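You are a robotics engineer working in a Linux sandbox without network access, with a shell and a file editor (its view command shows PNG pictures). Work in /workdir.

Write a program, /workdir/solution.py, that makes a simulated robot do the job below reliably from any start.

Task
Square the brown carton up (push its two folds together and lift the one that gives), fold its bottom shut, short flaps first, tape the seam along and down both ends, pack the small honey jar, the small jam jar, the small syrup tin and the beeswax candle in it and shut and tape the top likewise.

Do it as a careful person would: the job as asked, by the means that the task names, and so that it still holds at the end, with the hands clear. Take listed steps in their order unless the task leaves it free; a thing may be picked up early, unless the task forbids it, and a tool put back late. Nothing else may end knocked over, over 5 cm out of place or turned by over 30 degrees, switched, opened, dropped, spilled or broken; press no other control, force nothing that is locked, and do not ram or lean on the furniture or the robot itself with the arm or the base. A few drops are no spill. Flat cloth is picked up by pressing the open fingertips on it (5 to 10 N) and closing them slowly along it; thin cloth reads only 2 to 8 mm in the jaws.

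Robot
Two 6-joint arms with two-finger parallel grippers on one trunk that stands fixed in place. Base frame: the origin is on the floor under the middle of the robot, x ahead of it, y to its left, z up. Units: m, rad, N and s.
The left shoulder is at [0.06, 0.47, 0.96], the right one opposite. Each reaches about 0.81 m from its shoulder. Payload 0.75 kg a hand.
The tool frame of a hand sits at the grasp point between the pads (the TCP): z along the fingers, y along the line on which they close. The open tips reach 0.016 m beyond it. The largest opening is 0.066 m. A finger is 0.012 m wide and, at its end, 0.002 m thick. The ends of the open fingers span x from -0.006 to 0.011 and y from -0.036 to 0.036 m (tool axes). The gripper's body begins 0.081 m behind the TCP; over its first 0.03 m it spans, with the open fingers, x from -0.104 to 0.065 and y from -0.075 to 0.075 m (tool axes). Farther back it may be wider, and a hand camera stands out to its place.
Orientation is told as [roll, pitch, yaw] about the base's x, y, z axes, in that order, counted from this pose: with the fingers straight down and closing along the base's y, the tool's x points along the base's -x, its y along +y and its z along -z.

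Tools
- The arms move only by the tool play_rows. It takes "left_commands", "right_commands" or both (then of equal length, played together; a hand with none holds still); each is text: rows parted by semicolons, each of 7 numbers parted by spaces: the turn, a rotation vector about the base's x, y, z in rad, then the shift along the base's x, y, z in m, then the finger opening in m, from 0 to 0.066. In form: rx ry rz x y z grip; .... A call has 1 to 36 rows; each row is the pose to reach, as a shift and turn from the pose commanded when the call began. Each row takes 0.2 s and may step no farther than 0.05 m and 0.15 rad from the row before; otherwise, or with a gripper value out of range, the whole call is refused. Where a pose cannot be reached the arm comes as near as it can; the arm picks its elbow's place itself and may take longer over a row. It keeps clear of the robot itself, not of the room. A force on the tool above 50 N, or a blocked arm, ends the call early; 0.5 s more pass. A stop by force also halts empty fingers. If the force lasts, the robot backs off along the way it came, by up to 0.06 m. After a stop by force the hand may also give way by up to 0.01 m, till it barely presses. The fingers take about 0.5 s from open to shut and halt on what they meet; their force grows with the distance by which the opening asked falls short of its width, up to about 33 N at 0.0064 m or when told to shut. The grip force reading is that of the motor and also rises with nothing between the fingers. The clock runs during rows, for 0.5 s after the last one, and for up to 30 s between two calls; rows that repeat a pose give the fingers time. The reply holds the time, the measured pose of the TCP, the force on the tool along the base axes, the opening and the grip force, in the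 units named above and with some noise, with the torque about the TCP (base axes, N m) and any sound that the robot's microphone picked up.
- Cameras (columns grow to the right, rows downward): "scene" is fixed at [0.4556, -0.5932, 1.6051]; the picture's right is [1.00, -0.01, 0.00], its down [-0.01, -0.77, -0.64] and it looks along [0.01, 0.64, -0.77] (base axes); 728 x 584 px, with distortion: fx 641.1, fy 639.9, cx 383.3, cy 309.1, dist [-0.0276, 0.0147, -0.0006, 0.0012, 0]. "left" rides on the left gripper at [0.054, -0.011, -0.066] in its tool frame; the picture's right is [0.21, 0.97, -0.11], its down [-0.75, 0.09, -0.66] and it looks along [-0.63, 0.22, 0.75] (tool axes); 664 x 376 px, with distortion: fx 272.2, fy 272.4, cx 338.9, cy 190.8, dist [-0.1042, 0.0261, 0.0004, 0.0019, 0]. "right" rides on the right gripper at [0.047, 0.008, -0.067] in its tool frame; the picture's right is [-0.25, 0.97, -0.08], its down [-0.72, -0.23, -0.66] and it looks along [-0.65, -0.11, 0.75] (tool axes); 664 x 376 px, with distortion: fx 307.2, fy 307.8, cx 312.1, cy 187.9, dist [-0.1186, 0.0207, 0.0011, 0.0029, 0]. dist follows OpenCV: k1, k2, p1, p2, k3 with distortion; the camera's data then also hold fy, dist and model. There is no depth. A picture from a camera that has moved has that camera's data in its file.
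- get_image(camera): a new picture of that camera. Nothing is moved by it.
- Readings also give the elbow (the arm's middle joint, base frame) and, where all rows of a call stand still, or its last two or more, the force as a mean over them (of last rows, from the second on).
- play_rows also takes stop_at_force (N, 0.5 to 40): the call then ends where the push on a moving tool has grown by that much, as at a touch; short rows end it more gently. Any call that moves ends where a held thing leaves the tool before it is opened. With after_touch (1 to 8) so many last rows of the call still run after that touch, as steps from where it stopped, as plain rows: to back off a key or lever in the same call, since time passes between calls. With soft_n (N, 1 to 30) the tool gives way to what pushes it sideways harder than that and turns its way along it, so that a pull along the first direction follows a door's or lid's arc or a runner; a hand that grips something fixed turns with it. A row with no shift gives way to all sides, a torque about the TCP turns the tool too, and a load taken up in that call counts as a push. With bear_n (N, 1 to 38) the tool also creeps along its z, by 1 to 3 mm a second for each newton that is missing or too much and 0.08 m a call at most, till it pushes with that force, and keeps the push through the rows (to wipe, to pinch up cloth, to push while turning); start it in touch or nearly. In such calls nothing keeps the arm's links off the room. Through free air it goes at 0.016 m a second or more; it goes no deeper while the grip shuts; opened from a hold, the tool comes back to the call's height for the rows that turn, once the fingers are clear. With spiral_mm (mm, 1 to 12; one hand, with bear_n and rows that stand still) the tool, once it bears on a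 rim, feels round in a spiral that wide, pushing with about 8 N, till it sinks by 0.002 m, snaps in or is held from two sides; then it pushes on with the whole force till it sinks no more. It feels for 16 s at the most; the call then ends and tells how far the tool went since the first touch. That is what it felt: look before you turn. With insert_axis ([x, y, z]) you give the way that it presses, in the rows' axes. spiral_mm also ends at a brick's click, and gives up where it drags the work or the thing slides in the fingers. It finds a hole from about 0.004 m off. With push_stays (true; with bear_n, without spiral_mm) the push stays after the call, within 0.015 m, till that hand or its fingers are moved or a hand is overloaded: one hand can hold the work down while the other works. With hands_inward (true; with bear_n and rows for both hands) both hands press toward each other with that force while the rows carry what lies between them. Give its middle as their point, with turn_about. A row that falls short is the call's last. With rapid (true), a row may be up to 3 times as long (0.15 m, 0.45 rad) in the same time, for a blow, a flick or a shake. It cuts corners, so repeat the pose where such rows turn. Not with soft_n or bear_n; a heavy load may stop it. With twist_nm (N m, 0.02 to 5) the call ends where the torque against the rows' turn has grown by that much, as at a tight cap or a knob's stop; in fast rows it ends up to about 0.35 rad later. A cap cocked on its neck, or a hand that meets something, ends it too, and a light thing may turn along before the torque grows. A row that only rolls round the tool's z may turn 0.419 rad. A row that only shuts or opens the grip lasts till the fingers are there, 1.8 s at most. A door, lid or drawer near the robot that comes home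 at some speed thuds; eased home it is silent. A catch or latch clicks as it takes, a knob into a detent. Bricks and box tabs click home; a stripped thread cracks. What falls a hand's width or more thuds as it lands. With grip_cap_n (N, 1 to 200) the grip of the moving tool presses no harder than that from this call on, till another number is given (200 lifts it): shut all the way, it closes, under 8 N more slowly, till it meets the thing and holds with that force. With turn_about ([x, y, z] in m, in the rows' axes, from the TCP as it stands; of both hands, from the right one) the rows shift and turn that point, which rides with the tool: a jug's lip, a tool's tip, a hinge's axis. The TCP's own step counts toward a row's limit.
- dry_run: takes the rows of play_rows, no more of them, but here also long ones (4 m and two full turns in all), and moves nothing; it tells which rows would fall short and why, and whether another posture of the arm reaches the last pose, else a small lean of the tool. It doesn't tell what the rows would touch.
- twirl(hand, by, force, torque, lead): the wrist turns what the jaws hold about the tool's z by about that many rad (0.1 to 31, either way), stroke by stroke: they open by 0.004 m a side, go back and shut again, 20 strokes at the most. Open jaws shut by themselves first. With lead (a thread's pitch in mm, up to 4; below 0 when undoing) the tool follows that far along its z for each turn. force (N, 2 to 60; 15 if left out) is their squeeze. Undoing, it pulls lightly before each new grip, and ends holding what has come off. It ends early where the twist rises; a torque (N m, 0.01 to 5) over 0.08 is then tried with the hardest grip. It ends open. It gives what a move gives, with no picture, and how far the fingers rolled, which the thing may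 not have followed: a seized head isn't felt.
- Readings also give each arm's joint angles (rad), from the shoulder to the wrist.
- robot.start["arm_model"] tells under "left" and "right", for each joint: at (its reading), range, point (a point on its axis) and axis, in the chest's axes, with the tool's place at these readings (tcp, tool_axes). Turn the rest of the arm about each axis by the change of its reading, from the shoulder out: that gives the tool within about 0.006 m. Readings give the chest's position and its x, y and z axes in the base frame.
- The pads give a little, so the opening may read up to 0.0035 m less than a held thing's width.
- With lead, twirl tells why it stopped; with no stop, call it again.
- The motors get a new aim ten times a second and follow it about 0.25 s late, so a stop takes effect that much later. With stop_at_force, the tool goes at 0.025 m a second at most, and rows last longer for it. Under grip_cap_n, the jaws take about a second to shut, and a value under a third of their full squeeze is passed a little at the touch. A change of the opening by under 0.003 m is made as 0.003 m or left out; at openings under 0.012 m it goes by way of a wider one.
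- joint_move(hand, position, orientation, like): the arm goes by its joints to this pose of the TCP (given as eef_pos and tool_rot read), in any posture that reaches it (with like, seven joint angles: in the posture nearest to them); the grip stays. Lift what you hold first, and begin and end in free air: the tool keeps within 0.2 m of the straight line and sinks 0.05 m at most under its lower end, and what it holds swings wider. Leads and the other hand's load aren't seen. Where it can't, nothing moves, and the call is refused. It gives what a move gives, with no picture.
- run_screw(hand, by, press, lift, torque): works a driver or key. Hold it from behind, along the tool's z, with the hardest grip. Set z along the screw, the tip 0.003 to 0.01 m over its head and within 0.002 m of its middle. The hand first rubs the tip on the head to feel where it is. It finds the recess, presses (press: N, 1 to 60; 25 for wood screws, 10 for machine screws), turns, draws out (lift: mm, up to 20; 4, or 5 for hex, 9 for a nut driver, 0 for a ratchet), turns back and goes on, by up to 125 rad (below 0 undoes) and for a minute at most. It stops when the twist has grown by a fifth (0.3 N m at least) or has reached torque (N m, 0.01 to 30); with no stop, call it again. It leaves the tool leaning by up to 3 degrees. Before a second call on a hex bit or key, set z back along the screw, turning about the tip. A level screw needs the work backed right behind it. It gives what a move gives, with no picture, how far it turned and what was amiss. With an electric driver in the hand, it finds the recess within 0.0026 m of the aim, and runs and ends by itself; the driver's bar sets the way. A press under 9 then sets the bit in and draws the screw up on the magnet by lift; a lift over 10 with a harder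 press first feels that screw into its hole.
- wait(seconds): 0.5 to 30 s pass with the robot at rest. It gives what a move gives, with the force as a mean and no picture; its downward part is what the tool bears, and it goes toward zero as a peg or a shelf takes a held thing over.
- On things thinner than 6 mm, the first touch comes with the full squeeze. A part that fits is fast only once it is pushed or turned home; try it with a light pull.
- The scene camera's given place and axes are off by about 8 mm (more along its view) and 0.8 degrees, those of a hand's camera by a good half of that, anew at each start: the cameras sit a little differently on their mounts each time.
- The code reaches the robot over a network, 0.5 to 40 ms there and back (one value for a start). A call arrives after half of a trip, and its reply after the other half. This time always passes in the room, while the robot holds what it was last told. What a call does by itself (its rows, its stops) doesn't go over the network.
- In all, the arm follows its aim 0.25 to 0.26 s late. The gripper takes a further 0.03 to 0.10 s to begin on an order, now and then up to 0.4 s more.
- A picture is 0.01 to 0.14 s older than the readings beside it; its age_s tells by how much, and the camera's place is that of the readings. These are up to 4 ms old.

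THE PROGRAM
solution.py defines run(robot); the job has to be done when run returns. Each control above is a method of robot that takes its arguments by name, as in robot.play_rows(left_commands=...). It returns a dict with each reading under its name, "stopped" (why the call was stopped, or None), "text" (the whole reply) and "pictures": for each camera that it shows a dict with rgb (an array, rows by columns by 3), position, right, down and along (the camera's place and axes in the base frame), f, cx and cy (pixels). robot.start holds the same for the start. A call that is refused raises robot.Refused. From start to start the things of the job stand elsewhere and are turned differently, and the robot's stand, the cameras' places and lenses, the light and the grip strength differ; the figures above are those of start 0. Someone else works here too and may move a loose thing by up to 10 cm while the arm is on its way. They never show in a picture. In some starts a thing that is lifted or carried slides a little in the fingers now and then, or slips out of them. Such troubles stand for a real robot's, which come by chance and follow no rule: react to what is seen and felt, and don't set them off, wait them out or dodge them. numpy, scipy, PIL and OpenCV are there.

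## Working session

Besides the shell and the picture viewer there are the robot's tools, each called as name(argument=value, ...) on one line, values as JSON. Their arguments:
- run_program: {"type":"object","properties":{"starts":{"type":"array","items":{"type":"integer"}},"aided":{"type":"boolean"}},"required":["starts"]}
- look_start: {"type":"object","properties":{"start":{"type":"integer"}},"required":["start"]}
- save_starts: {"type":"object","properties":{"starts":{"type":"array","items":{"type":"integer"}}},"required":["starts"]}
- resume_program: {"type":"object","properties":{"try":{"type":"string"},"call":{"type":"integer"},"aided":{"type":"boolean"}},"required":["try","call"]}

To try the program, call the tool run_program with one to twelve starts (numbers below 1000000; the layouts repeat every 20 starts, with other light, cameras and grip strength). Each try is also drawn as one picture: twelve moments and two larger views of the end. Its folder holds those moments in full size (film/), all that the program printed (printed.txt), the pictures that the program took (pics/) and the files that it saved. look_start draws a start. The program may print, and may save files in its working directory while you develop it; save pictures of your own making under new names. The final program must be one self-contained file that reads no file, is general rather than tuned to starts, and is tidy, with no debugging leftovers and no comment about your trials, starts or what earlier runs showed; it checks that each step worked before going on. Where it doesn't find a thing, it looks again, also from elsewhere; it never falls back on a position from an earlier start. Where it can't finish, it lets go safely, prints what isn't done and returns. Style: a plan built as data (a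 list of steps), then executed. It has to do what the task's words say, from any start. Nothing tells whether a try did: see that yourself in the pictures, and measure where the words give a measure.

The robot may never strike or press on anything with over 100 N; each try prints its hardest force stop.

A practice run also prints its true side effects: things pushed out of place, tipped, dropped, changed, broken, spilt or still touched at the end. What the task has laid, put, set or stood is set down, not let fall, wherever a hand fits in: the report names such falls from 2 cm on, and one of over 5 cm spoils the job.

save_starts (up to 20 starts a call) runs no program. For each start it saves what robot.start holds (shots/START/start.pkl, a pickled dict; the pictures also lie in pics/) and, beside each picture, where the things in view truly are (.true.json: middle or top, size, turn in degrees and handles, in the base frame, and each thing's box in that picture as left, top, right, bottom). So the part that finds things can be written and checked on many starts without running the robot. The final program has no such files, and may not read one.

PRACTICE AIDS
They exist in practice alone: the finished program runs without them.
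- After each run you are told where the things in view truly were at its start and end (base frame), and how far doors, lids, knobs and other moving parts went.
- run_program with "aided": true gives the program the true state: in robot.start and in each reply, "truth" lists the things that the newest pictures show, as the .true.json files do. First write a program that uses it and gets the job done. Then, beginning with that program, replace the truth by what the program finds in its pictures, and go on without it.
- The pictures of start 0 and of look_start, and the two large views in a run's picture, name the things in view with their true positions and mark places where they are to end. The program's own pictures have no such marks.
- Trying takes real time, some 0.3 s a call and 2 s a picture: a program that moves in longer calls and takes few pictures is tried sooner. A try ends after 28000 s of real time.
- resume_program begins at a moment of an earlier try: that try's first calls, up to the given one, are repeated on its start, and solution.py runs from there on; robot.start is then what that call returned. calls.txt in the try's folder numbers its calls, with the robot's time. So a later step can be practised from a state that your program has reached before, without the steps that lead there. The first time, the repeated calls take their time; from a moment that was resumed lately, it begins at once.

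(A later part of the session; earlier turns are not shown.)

run_program(starts=[720,722,723,727,730,737], aided=true)

```text
start 720: the program ran to its end; ended at 224 s after 156 calls; force stops 0; side effects: none; picture: runs/124_start720/film.png
truly, at the start (base frame, m): brown carton middle [0.456, 0.081, 0.743], turned -80.0 degrees; small honey jar middle [0.403, 0.283, 0.775], turned 103.0 degrees; brown carton inside top [0.412, 0.073, 0.829], turned -80.0 degrees; small jam jar middle [0.425, -0.256, 0.772], turned 124.0 degrees; small syrup tin middle [0.517, 0.371, 0.776], turned 4.0 degrees; beeswax candle middle [0.571, -0.24, 0.769], turned -100.0 degrees; brown carton back bottom flap middle [0.392, -0.102, 0.753], turned to 0.0 degrees (shut 90.0, open 0.0); brown carton right bottom flap middle [0.402, -0.136, 0.746], turned to -0.0 degrees (shut 90.0, open 0.0); brown carton back wall middle [0.485, -0.087, 0.753], turned to 178.0 degrees (shut 90.0, open 0.0); brown carton right wall middle [0.491, -0.121, 0.746], turned to 2.0 degrees (shut 90.0, open 0.0); brown carton front bottom flap middle [0.364, 0.065, 0.743], turned to 0.0 degrees (shut 90.0, open 0.0); brown carton left bottom flap middle [0.362, 0.101, 0.75], turned to 0.0 degrees (shut 90.0, open 0.0); brown carton left wall middle [0.451, 0.116, 0.75], turned to 2.0 degrees (shut 90.0, open 0.0); brown carton back top flap middle [0.577, -0.071, 0.753], turned to 0.0 degrees (shut 90.0, open 0.0); brown carton right top flap middle [0.579, -0.106, 0.746], turned to -0.0 degrees (shut 90.0, open 0.0); brown carton left top flap middle [0.539, 0.131, 0.75], turned to 0.0 degrees (shut 90.0, open 0.0)
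truly, at the end (base frame, m): brown carton middle [0.456, 0.081, 0.743], turned -80.0 degrees; small honey jar middle [0.403, 0.283, 0.775], turned 102.0 degrees; brown carton inside top [0.412, 0.073, 0.829], turned -80.0 degrees; small jam jar middle [0.425, -0.256, 0.772], turned 124.0 degrees; small syrup tin middle [0.502, 0.337, 0.776], turned -174.0 degrees; beeswax candle middle [0.571, -0.24, 0.769], turned -100.0 degrees; brown carton right bottom flap middle [0.402, -0.136, 0.746], turned to -0.0 degrees (shut 90.0, open 0.0)
truly, parts that move: brown carton back bottom flap turns from 90 (shut) to 0 (open) degrees: 0 at the start, 0 to 0 on the way, 0 at the end; brown carton right bottom flap turns from 90 (shut) to 0 (open) degrees: -0 at the start, -0 to -0 on the way, -0 at the end; brown carton back wall turns from 90 (shut) to 0 (open) degrees: 178 at the start, 178 to 178 on the way, 178 at the end; brown carton right wall turns from 90 (shut) to 0 (open) degrees: 2 at the start, 2 to 2 on the way, 2 at the end; brown carton front bottom flap turns from 90 (shut) to 0 (open) degrees: 0 at the start, 0 to 0 on the way, 0 at the end; brown carton left bottom flap turns from 90 (shut) to 0 (open) degrees: 0 at the start, 0 to 0 on the way, 0 at the end; brown carton left wall turns from 90 (shut) to 0 (open) degrees: 2 at the start, 2 to 2 on the way, 2 at the end; brown carton back top flap turns from 90 (shut) to 0 (open) degrees: 0 at the start, 0 to 0 on the way, 0 at the end
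lying True (543,342,768) (544,343,768)
 then (515,345,778) (515,345,777)
lying True (489,341,760) (490,340,760)
 then (499,344,778) (499,341,777)

start 722: the program ran to its end; ended at 102 s after 66 calls; force stops 0; side effects: small syrup tin was let fall 4 cm into its place; picture: runs/124_start722/film.png
truly, at the start (base frame, m): brown carton middle [0.409, 0.028, 0.732], turned -103.0 degrees; small honey jar middle [0.533, 0.169, 0.765], turned -66.0 degrees; brown carton inside top [0.365, 0.039, 0.819], turned -103.0 degrees; small jam jar middle [0.449, -0.395, 0.762], turned 15.0 degrees; small syrup tin middle [0.36, 0.229, 0.766], turned 24.0 degrees; beeswax candle middle [0.287, -0.338, 0.759], turned -17.0 degrees; brown carton left bottom flap middle [0.329, 0.083, 0.739], turned to 0.0 degrees (shut 90.0, open 0.0); brown carton front bottom flap middle [0.317, 0.05, 0.732], turned to 0.0 degrees (shut 90.0, open 0.0); brown carton left wall middle [0.417, 0.063, 0.739], turned to 2.0 degrees (shut 90.0, open 0.0); brown carton left top flap middle [0.504, 0.042, 0.739], turned to 0.0 degrees (shut 90.0, open 0.0); brown carton front top flap middle [0.5, 0.007, 0.732], turned to 0.0 degrees (shut 90.0, open 0.0); brown carton back wall middle [0.37, -0.137, 0.742], turned to 178.0 degrees (shut 90.0, open 0.0); brown carton back bottom flap middle [0.279, -0.116, 0.742], turned to 0.0 degrees (shut 90.0, open 0.0); brown carton right bottom flap middle [0.274, -0.151, 0.735], turned to -0.0 degrees (shut 90.0, open 0.0); brown carton back top flap middle [0.461, -0.158, 0.742], turned to 0.0 degrees (shut 90.0, open 0.0)
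truly, at the end (base frame, m): brown carton middle [0.409, 0.028, 0.732], turned -103.0 degrees; small honey jar middle [0.533, 0.169, 0.765], turned -66.0 degrees; brown carton inside top [0.365, 0.039, 0.819], turned -103.0 degrees; small jam jar middle [0.449, -0.395, 0.762], turned 15.0 degrees; small syrup tin middle [0.352, 0.247, 0.766], turned 45.0 degrees; beeswax candle middle [0.287, -0.338, 0.759], turned -17.0 degrees; brown carton left bottom flap middle [0.329, 0.083, 0.739], turned to 0.0 degrees (shut 90.0, open 0.0); brown carton left wall middle [0.417, 0.063, 0.739], turned to 2.0 degrees (shut 90.0, open 0.0); brown carton front bottom flap middle [0.317, 0.05, 0.732], turned to 0.0 degrees (shut 90.0, open 0.0); brown carton left top flap middle [0.504, 0.042, 0.739], turned to 0.0 degrees (shut 90.0, open 0.0); brown carton front top flap middle [0.5, 0.007, 0.732], turned to 0.0 degrees (shut 90.0, open 0.0); red tape gun middle [0.369, -0.524, 0.76], turned -56.0 degrees; brown carton back bottom flap middle [0.279, -0.116, 0.742], turned to 0.0 degrees (shut 90.0, open 0.0); brown carton back wall middle [0.37, -0.137, 0.742], turned to 178.0 degrees (shut 90.0, open 0.0); brown carton right bottom flap middle [0.274, -0.151, 0.735], turned to -0.0 degrees (shut 90.0, open 0.0); brown carton back top flap middle [0.461, -0.158, 0.742], turned to 0.0 degrees (shut 90.0, open 0.0)
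truly, parts that move: brown carton left bottom flap turns from 90 (shut) to 0 (open) degrees: 0 at the start, 0 to 0 on the way, 0 at the end; brown carton front bottom flap turns from 90 (shut) to 0 (open) degrees: 0 at the start, 0 to 0 on the way, 0 at the end; brown carton left wall turns from 90 (shut) to 0 (open) degrees: 2 at the start, 2 to 2 on the way, 2 at the end; brown carton left top flap turns from 90 (shut) to 0 (open) degrees: 0 at the start, 0 to 0 on the way, 0 at the end; brown carton front top flap turns from 90 (shut) to 0 (open) degrees: 0 at the start, 0 to 0 on the way, 0 at the end; brown carton back wall turns from 90 (shut) to 0 (open) degrees: 178 at the start, 178 to 178 on the way, 178 at the end; brown carton back bottom flap turns from 90 (shut) to 0 (open) degrees: 0 at the start, 0 to 0 on the way, 0 at the end; brown carton right bottom flap turns from 90 (shut) to 0 (open) degrees: -0 at the start, -0 to -0 on the way, -0 at the end
Could not topple: the left arm does not reach [0.389 0.203 0.871] (joints [-0.67  1.06  0.77 -0.05  2.22  1.87])

start 723: the program ran to its end; ended at 188 s after 144 calls; force stops 0; side effects: none; picture: runs/124_start723/film.png
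truly, at the start (base frame, m): brown carton middle [0.443, 0.155, 0.739], turned -91.0 degrees; small honey jar middle [0.548, -0.183, 0.772], turned 129.0 degrees; brown carton inside top [0.398, 0.155, 0.826], turned -91.0 degrees; small jam jar middle [0.333, 0.387, 0.769], turned -74.0 degrees; small syrup tin middle [0.559, 0.342, 0.773], turned 150.0 degrees; beeswax candle middle [0.485, -0.194, 0.767], turned 71.0 degrees; brown carton back bottom flap middle [0.346, -0.014, 0.749], turned to 0.0 degrees (shut 90.0, open 0.0); brown carton back wall middle [0.44, -0.015, 0.749], turned to 178.0 degrees (shut 90.0, open 0.0); brown carton back top flap middle [0.534, -0.017, 0.749], turned to 0.0 degrees (shut 90.0, open 0.0); brown carton front bottom flap middle [0.349, 0.156, 0.739], turned to 0.0 degrees (shut 90.0, open 0.0); brown carton left bottom flap middle [0.354, 0.191, 0.746], turned to 0.0 degrees (shut 90.0, open 0.0); brown carton left wall middle [0.443, 0.19, 0.746], turned to 2.0 degrees (shut 90.0, open 0.0); brown carton left top flap middle [0.533, 0.188, 0.746], turned to 0.0 degrees (shut 90.0, open 0.0); brown carton front top flap middle [0.537, 0.153, 0.739], turned to 0.0 degrees (shut 90.0, open 0.0); red tape gun middle [0.58, -0.313, 0.767], turned 22.0 degrees
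truly, at the end (base frame, m): brown carton middle [0.443, 0.155, 0.739], turned -91.0 degrees; small honey jar middle [0.548, -0.183, 0.772], turned 129.0 degrees; brown carton inside top [0.398, 0.155, 0.826], turned -91.0 degrees; small jam jar middle [0.333, 0.387, 0.769], turned -74.0 degrees; small syrup tin middle [0.569, 0.36, 0.773], turned 113.0 degrees; beeswax candle middle [0.485, -0.194, 0.767], turned 71.0 degrees; brown carton left bottom flap middle [0.354, 0.191, 0.746], turned to 0.0 degrees (shut 90.0, open 0.0); brown carton front bottom flap middle [0.349, 0.156, 0.739], turned to 0.0 degrees (shut 90.0, open 0.0); brown carton left wall middle [0.443, 0.19, 0.746], turned to 2.0 degrees (shut 90.0, open 0.0); red tape gun middle [0.58, -0.313, 0.767], turned 22.0 degrees
truly, parts that move: brown carton back bottom flap turns from 90 (shut) to 0 (open) degrees: 0 at the start, 0 to 0 on the way, 0 at the end; brown carton back wall turns from 90 (shut) to 0 (open) degrees: 178 at the start, 178 to 178 on the way, 178 at the end; brown carton back top flap turns from 90 (shut) to 0 (open) degrees: 0 at the start, 0 to 0 on the way, 0 at the end; brown carton front bottom flap turns from 90 (shut) to 0 (open) degrees: 0 at the start, 0 to 0 on the way, 0 at the end; brown carton left bottom flap turns from 90 (shut) to 0 (open) degrees: 0 at the start, 0 to 0 on the way, 0 at the end; brown carton left wall turns from 90 (shut) to 0 (open) degrees: 2 at the start, 2 to 2 on the way, 2 at the end; brown carton left top flap turns from 90 (shut) to 0 (open) degrees: 0 at the start, 0 to 0 on the way, 0 at the end; brown carton front top flap turns from 90 (shut) to 0 (open) degrees: 0 at the start, 0 to 0 on the way, 0 at the end
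lying False (555,335,771) (555,335,772)
 then (556,343,772) (558,341,772)
lying False (571,355,771) (571,354,772)
 then (573,360,772) (574,359,772)

start 727: the program ran to its end; ended at 220 s after 152 calls; force stops 0; side effects: none; picture: runs/124_start727/film.png
truly, at the start (base frame, m): small honey jar middle [0.351, 0.247, 0.775], turned -174.0 degrees; brown carton inside top [0.392, 0.017, 0.829], turned -102.0 degrees; small jam jar middle [0.483, 0.26, 0.772], turned 170.0 degrees; small syrup tin middle [0.303, -0.389, 0.776], turned 125.0 degrees; beeswax candle middle [0.565, -0.293, 0.77], turned 32.0 degrees; brown carton back bottom flap middle [0.308, -0.139, 0.752], turned to 0.0 degrees (shut 90.0, open 0.0); brown carton back wall middle [0.4, -0.158, 0.752], turned to 178.0 degrees (shut 90.0, open 0.0); brown carton right bottom flap middle [0.305, -0.174, 0.746], turned to -0.0 degrees (shut 90.0, open 0.0); brown carton right wall middle [0.393, -0.193, 0.746], turned to 2.0 degrees (shut 90.0, open 0.0); brown carton back top flap middle [0.492, -0.178, 0.752], turned to 0.0 degrees (shut 90.0, open 0.0); brown carton front bottom flap middle [0.343, 0.027, 0.743], turned to 0.0 degrees (shut 90.0, open 0.0); brown carton right top flap middle [0.481, -0.211, 0.746], turned to -0.0 degrees (shut 90.0, open 0.0); brown carton left bottom flap middle [0.354, 0.061, 0.75], turned to 0.0 degrees (shut 90.0, open 0.0); brown carton left wall middle [0.442, 0.042, 0.75], turned to 2.0 degrees (shut 90.0, open 0.0); brown carton front top flap middle [0.527, -0.011, 0.743], turned to 0.0 degrees (shut 90.0, open 0.0); brown carton left top flap middle [0.53, 0.024, 0.75], turned to 0.0 degrees (shut 90.0, open 0.0)
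truly, at the end (base frame, m): brown carton middle [0.435, 0.008, 0.743], turned -102.0 degrees; small honey jar middle [0.351, 0.247, 0.775], turned -174.0 degrees; brown carton inside top [0.392, 0.017, 0.829], turned -102.0 degrees; small jam jar middle [0.483, 0.26, 0.772], turned 170.0 degrees; small syrup tin middle [0.363, -0.419, 0.776], turned 130.0 degrees; beeswax candle middle [0.565, -0.293, 0.77], turned 32.0 degrees; red tape gun middle [0.522, -0.478, 0.77], turned -63.0 degrees; brown carton right bottom flap middle [0.305, -0.174, 0.746], turned to -0.0 degrees (shut 90.0, open 0.0); brown carton right wall middle [0.393, -0.193, 0.746], turned to 2.0 degrees (shut 90.0, open 0.0); brown carton back bottom flap middle [0.308, -0.139, 0.752], turned to 0.0 degrees (shut 90.0, open 0.0); brown carton back wall middle [0.4, -0.158, 0.752], turned to 178.0 degrees (shut 90.0, open 0.0); brown carton right top flap middle [0.481, -0.211, 0.746], turned to -0.0 degrees (shut 90.0, open 0.0); brown carton back top flap middle [0.492, -0.178, 0.752], turned to 0.0 degrees (shut 90.0, open 0.0)
truly, parts that move: brown carton back bottom flap turns from 90 (shut) to 0 (open) degrees: 0 at the start, 0 to 0 on the way, 0 at the end; brown carton back wall turns from 90 (shut) to 0 (open) degrees: 178 at the start, 178 to 178 on the way, 178 at the end; brown carton right bottom flap turns from 90 (shut) to 0 (open) degrees: -0 at the start, -0 to -0 on the way, -0 at the end; brown carton right wall turns from 90 (shut) to 0 (open) degrees: 2 at the start, 2 to 2 on the way, 2 at the end; brown carton back top flap turns from 90 (shut) to 0 (open) degrees: 0 at the start, 0 to 0 on the way, 0 at the end; brown carton front bottom flap turns from 90 (shut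) to 0 (open) degrees: 0 at the start, 0 to 0 on the way, 0 at the end; brown carton right top flap turns from 90 (shut) to 0 (open) degrees: -0 at the start, -0 to -0 on the way, -0 at the end; brown carton left bottom flap turns from 90 (shut) to 0 (open) degrees: 0 at the start, 0 to 0 on the way, 0 at the end
lying True (264,-411,759) (262,-411,758)
 then (279,-359,776) (277,-360,775)
lying True (290,-401,759) (289,-400,758)
 then (353,-422,776) (351,-420,775)

start 730: the program ran to its end; ended at 208 s after 145 calls; force stops 0; side effects: none; picture: runs/124_start730/film.png
truly, at the start (base frame, m): brown carton middle [0.432, 0.001, 0.741], turned -101.0 degrees; small honey jar middle [0.551, -0.329, 0.773], turned -87.0 degrees; brown carton inside top [0.389, 0.01, 0.827], turned -101.0 degrees; small jam jar middle [0.328, 0.307, 0.77], turned -108.0 degrees; small syrup tin middle [0.553, 0.255, 0.774], turned 112.0 degrees; beeswax candle middle [0.384, -0.319, 0.768], turned -48.0 degrees; brown carton left bottom flap middle [0.351, 0.054, 0.747], turned to 0.0 degrees (shut 90.0, open 0.0); brown carton front bottom flap middle [0.34, 0.02, 0.741], turned to 0.0 degrees (shut 90.0, open 0.0); brown carton left wall middle [0.439, 0.036, 0.747], turned to 2.0 degrees (shut 90.0, open 0.0); brown carton left top flap middle [0.527, 0.018, 0.747], turned to 0.0 degrees (shut 90.0, open 0.0); brown carton back bottom flap middle [0.307, -0.147, 0.75], turned to 0.0 degrees (shut 90.0, open 0.0); brown carton front top flap middle [0.524, -0.017, 0.741], turned to 0.0 degrees (shut 90.0, open 0.0); brown carton back wall middle [0.399, -0.165, 0.75], turned to 178.0 degrees (shut 90.0, open 0.0); brown carton back top flap middle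 [0.491, -0.184, 0.75], turned to 0.0 degrees (shut 90.0, open 0.0)
truly, at the end (base frame, m): brown carton middle [0.432, 0.001, 0.741], turned -101.0 degrees; small honey jar middle [0.551, -0.329, 0.773], turned -87.0 degrees; small jam jar middle [0.328, 0.307, 0.77], turned -108.0 degrees; small syrup tin middle [0.555, 0.283, 0.774], turned -35.0 degrees; beeswax candle middle [0.384, -0.319, 0.768], turned -48.0 degrees; red tape gun middle [0.409, -0.478, 0.768], turned -16.0 degrees; brown carton right bottom flap middle [0.303, -0.182, 0.744], turned to -0.0 degrees (shut 90.0, open 0.0); brown carton right wall middle [0.392, -0.2, 0.744], turned to 2.0 degrees (shut 90.0, open 0.0); brown carton back bottom flap middle [0.307, -0.147, 0.75], turned to 0.0 degrees (shut 90.0, open 0.0); brown carton back wall middle [0.399, -0.165, 0.75], turned to 178.0 degrees (shut 90.0, open 0.0); brown carton back top flap middle [0.491, -0.184, 0.75], turned to 0.0 degrees (shut 90.0, open 0.0)
truly, parts that move: brown carton left bottom flap turns from 90 (shut) to 0 (open) degrees: 0 at the start, 0 to 0 on the way, 0 at the end; brown carton front bottom flap turns from 90 (shut) to 0 (open) degrees: 0 at the start, 0 to 0 on the way, 0 at the end; brown carton left wall turns from 90 (shut) to 0 (open) degrees: 2 at the start, 2 to 2 on the way, 2 at the end; brown carton left top flap turns from 90 (shut) to 0 (open) degrees: 0 at the start, 0 to 0 on the way, 0 at the end; brown carton back bottom flap turns from 90 (shut) to 0 (open) degrees: 0 at the start, 0 to 0 on the way, 0 at the end; brown carton front top flap turns from 90 (shut) to 0 (open) degrees: 0 at the start, 0 to 0 on the way, 0 at the end; brown carton back wall turns from 90 (shut)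 to 0 (open) degrees: 178 at the start, 178 to 178 on the way, 178 at the end; brown carton back top flap turns from 90 (shut) to 0 (open) degrees: 0 at the start, 0 to 0 on the way, 0 at the end
lying True (584,274,758) (585,274,758)
 then (589,269,775) (590,268,775)
lying True (579,276,758) (579,276,758)
 then (560,287,775) (561,285,775)

start 737: the program ran to its end; ended at 98 s after 65 calls; force stops 0; side effects: small syrup tin was let fall 5 cm into its place; picture: runs/124_start737/film.png
truly, at the start (base frame, m): small honey jar middle [0.543, 0.2, 0.768], turned -14.0 degrees; brown carton inside top [0.42, -0.013, 0.823], turned -112.0 degrees; small jam jar middle [0.362, -0.368, 0.765], turned 153.0 degrees; small syrup tin middle [0.6, -0.335, 0.77], turned 118.0 degrees; beeswax candle middle [0.634, 0.213, 0.762], turned -167.0 degrees; brown carton left bottom flap middle [0.392, 0.036, 0.743], turned to 0.0 degrees (shut 90.0, open 0.0); brown carton front bottom flap middle [0.375, 0.005, 0.736], turned to 0.0 degrees (shut 90.0, open 0.0); brown carton left wall middle [0.475, 0.002, 0.743], turned to 2.0 degrees (shut 90.0, open 0.0); brown carton back wall middle [0.398, -0.187, 0.746], turned to 178.0 degrees (shut 90.0, open 0.0); brown carton back bottom flap middle [0.311, -0.152, 0.746], turned to 0.0 degrees (shut 90.0, open 0.0); brown carton right wall middle [0.385, -0.22, 0.739], turned to 2.0 degrees (shut 90.0, open 0.0); brown carton right bottom flap middle [0.301, -0.186, 0.739], turned to -0.0 degrees (shut 90.0, open 0.0); brown carton back top flap middle [0.485, -0.223, 0.746], turned to 0.0 degrees (shut 90.0, open 0.0); brown carton right top flap middle [0.468, -0.254, 0.739], turned to -0.0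 degrees (shut 90.0, open 0.0); brown carton left top flap middle [0.558, -0.031, 0.743], turned to 0.0 degrees (shut 90.0, open 0.0); brown carton front top flap middle [0.549, -0.065, 0.736], turned to 0.0 degrees (shut 90.0, open 0.0)
truly, at the end (base frame, m): brown carton middle [0.462, -0.03, 0.736], turned -112.0 degrees; small honey jar middle [0.543, 0.2, 0.768], turned -14.0 degrees; brown carton inside top [0.42, -0.013, 0.823], turned -112.0 degrees; small jam jar middle [0.362, -0.368, 0.765], turned 153.0 degrees; small syrup tin middle [0.622, -0.316, 0.752], turned 125.0 degrees; beeswax candle middle [0.634, 0.213, 0.762], turned -167.0 degrees; brown carton back top flap middle [0.485, -0.223, 0.746], turned to 0.0 degrees (shut 90.0, open 0.0); brown carton right top flap middle [0.468, -0.254, 0.739], turned to -0.0 degrees (shut 90.0, open 0.0); carton leaflet middle [0.777, -0.219, 0.867], turned -93.0 degrees; red tape gun middle [0.539, -0.539, 0.763], turned -24.0 degrees; brown carton right wall middle [0.385, -0.22, 0.739], turned to 2.0 degrees (shut 90.0, open 0.0); brown carton back wall middle [0.398, -0.187, 0.746], turned to 178.0 degrees (shut 90.0, open 0.0); brown carton front top flap middle [0.549, -0.065, 0.736], turned to 0.0 degrees (shut 90.0, open 0.0); brown carton left top flap middle [0.558, -0.031, 0.743], turned to 0.0 degrees (shut 90.0, open 0.0); brown carton right bottom flap middle [0.301, -0.186, 0.739], turned to -0.0 degrees (shut 90.0, open 0.0); brown carton back bottom flap middle [0.311, -0.152, 0.746], turned to 0.0 degrees (shut 90.0, open 0.0)
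truly, parts that move: brown carton left bottom flap turns from 90 (shut) to 0 (open) degrees: 0 at the start, 0 to 0 on the way, 0 at the end; brown carton front bottom flap turns from 90 (shut) to 0 (open) degrees: 0 at the start, 0 to 0 on the way, 0 at the end; brown carton left wall turns from 90 (shut) to 0 (open) degrees: 2 at the start, 2 to 2 on the way, 2 at the end; brown carton back wall turns from 90 (shut) to 0 (open) degrees: 178 at the start, 178 to 178 on the way, 178 at the end; brown carton back bottom flap turns from 90 (shut) to 0 (open) degrees: 0 at the start, 0 to 0 on the way, 0 at the end; brown carton right wall turns from 90 (shut) to 0 (open) degrees: 2 at the start, 2 to 2 on the way, 2 at the end; brown carton right bottom flap turns from 90 (shut) to 0 (open) degrees: -0 at the start, -0 to -0 on the way, -0 at the end; brown carton back top flap turns from 90 (shut) to 0 (open) degrees: 0 at the start, 0 to 0 on the way, 0 at the end
Could not topple: the right arm does not reach [ 0.608 -0.298  0.882] (joints [ 0.54  1.22  0.21 -0.73  1.91 -0.35])
```

```bash
cd /workdir/dev; grep -h "^examined" ../runs/124_*/notes.txt | cut -c1-140; mkdir -p old/v125; cp p[0-9]_*.py old/v125/; ./mkd
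```

```text
examined patch 1.02 n4 | 0 g1462 f0.88 (536,341) y10 | *1 g1626 f0.92 (539,341) y16 | 2 g1240 f0.78 (546,341) y180 rev g1540
examined patch 0.84 n4 | 0 g1606 f0.92 (485,346) y70 | 1 g1660 f0.91 (487,346) y250 | *2 g1883 f0.92 (491,346) y247 rev g1810
examined patch 1.00 n4 | *0 g1542 f0.91 (555,335) y142 | 1 g1399 f0.88 (556,335) y320 | 2 g1175 f0.78 (560,333) y320
examined patch 0.96 n4 | *0 g1754 f0.92 (571,355) y112 | 1 g1508 f0.85 (574,352) y290 | 2 g1424 f0.80 (580,354) y290
examined patch 0.80 n4 | 0 g1615 f0.89 (255,-407) y110 | 1 g1753 f0.91 (257,-409) y290 | *2 g1958 f0.93 (262,-407) y289 rev g1830
examined patch 1.00 n4 | 0 g1622 f0.92 (284,-404) y100 | 1 g1622 f0.91 (288,-406) y100 | *2 g1974 f0.95 (290,-405) y100 rev g1908
examined patch 1.00 n4 | 0 g1811 f0.93 (577,271) y100 | 1 g1817 f0.92 (581,269) y90 | *2 g2105 f0.95 (585,269) y99 rev g2031
examined patch 0.82 n4 | 0 g1722 f0.92 (573,279) y30 | 1 g1696 f0.91 (575,279) y30 | *2 g1988 f0.94 (583,278) y205 rev g1968
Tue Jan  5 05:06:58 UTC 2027
```

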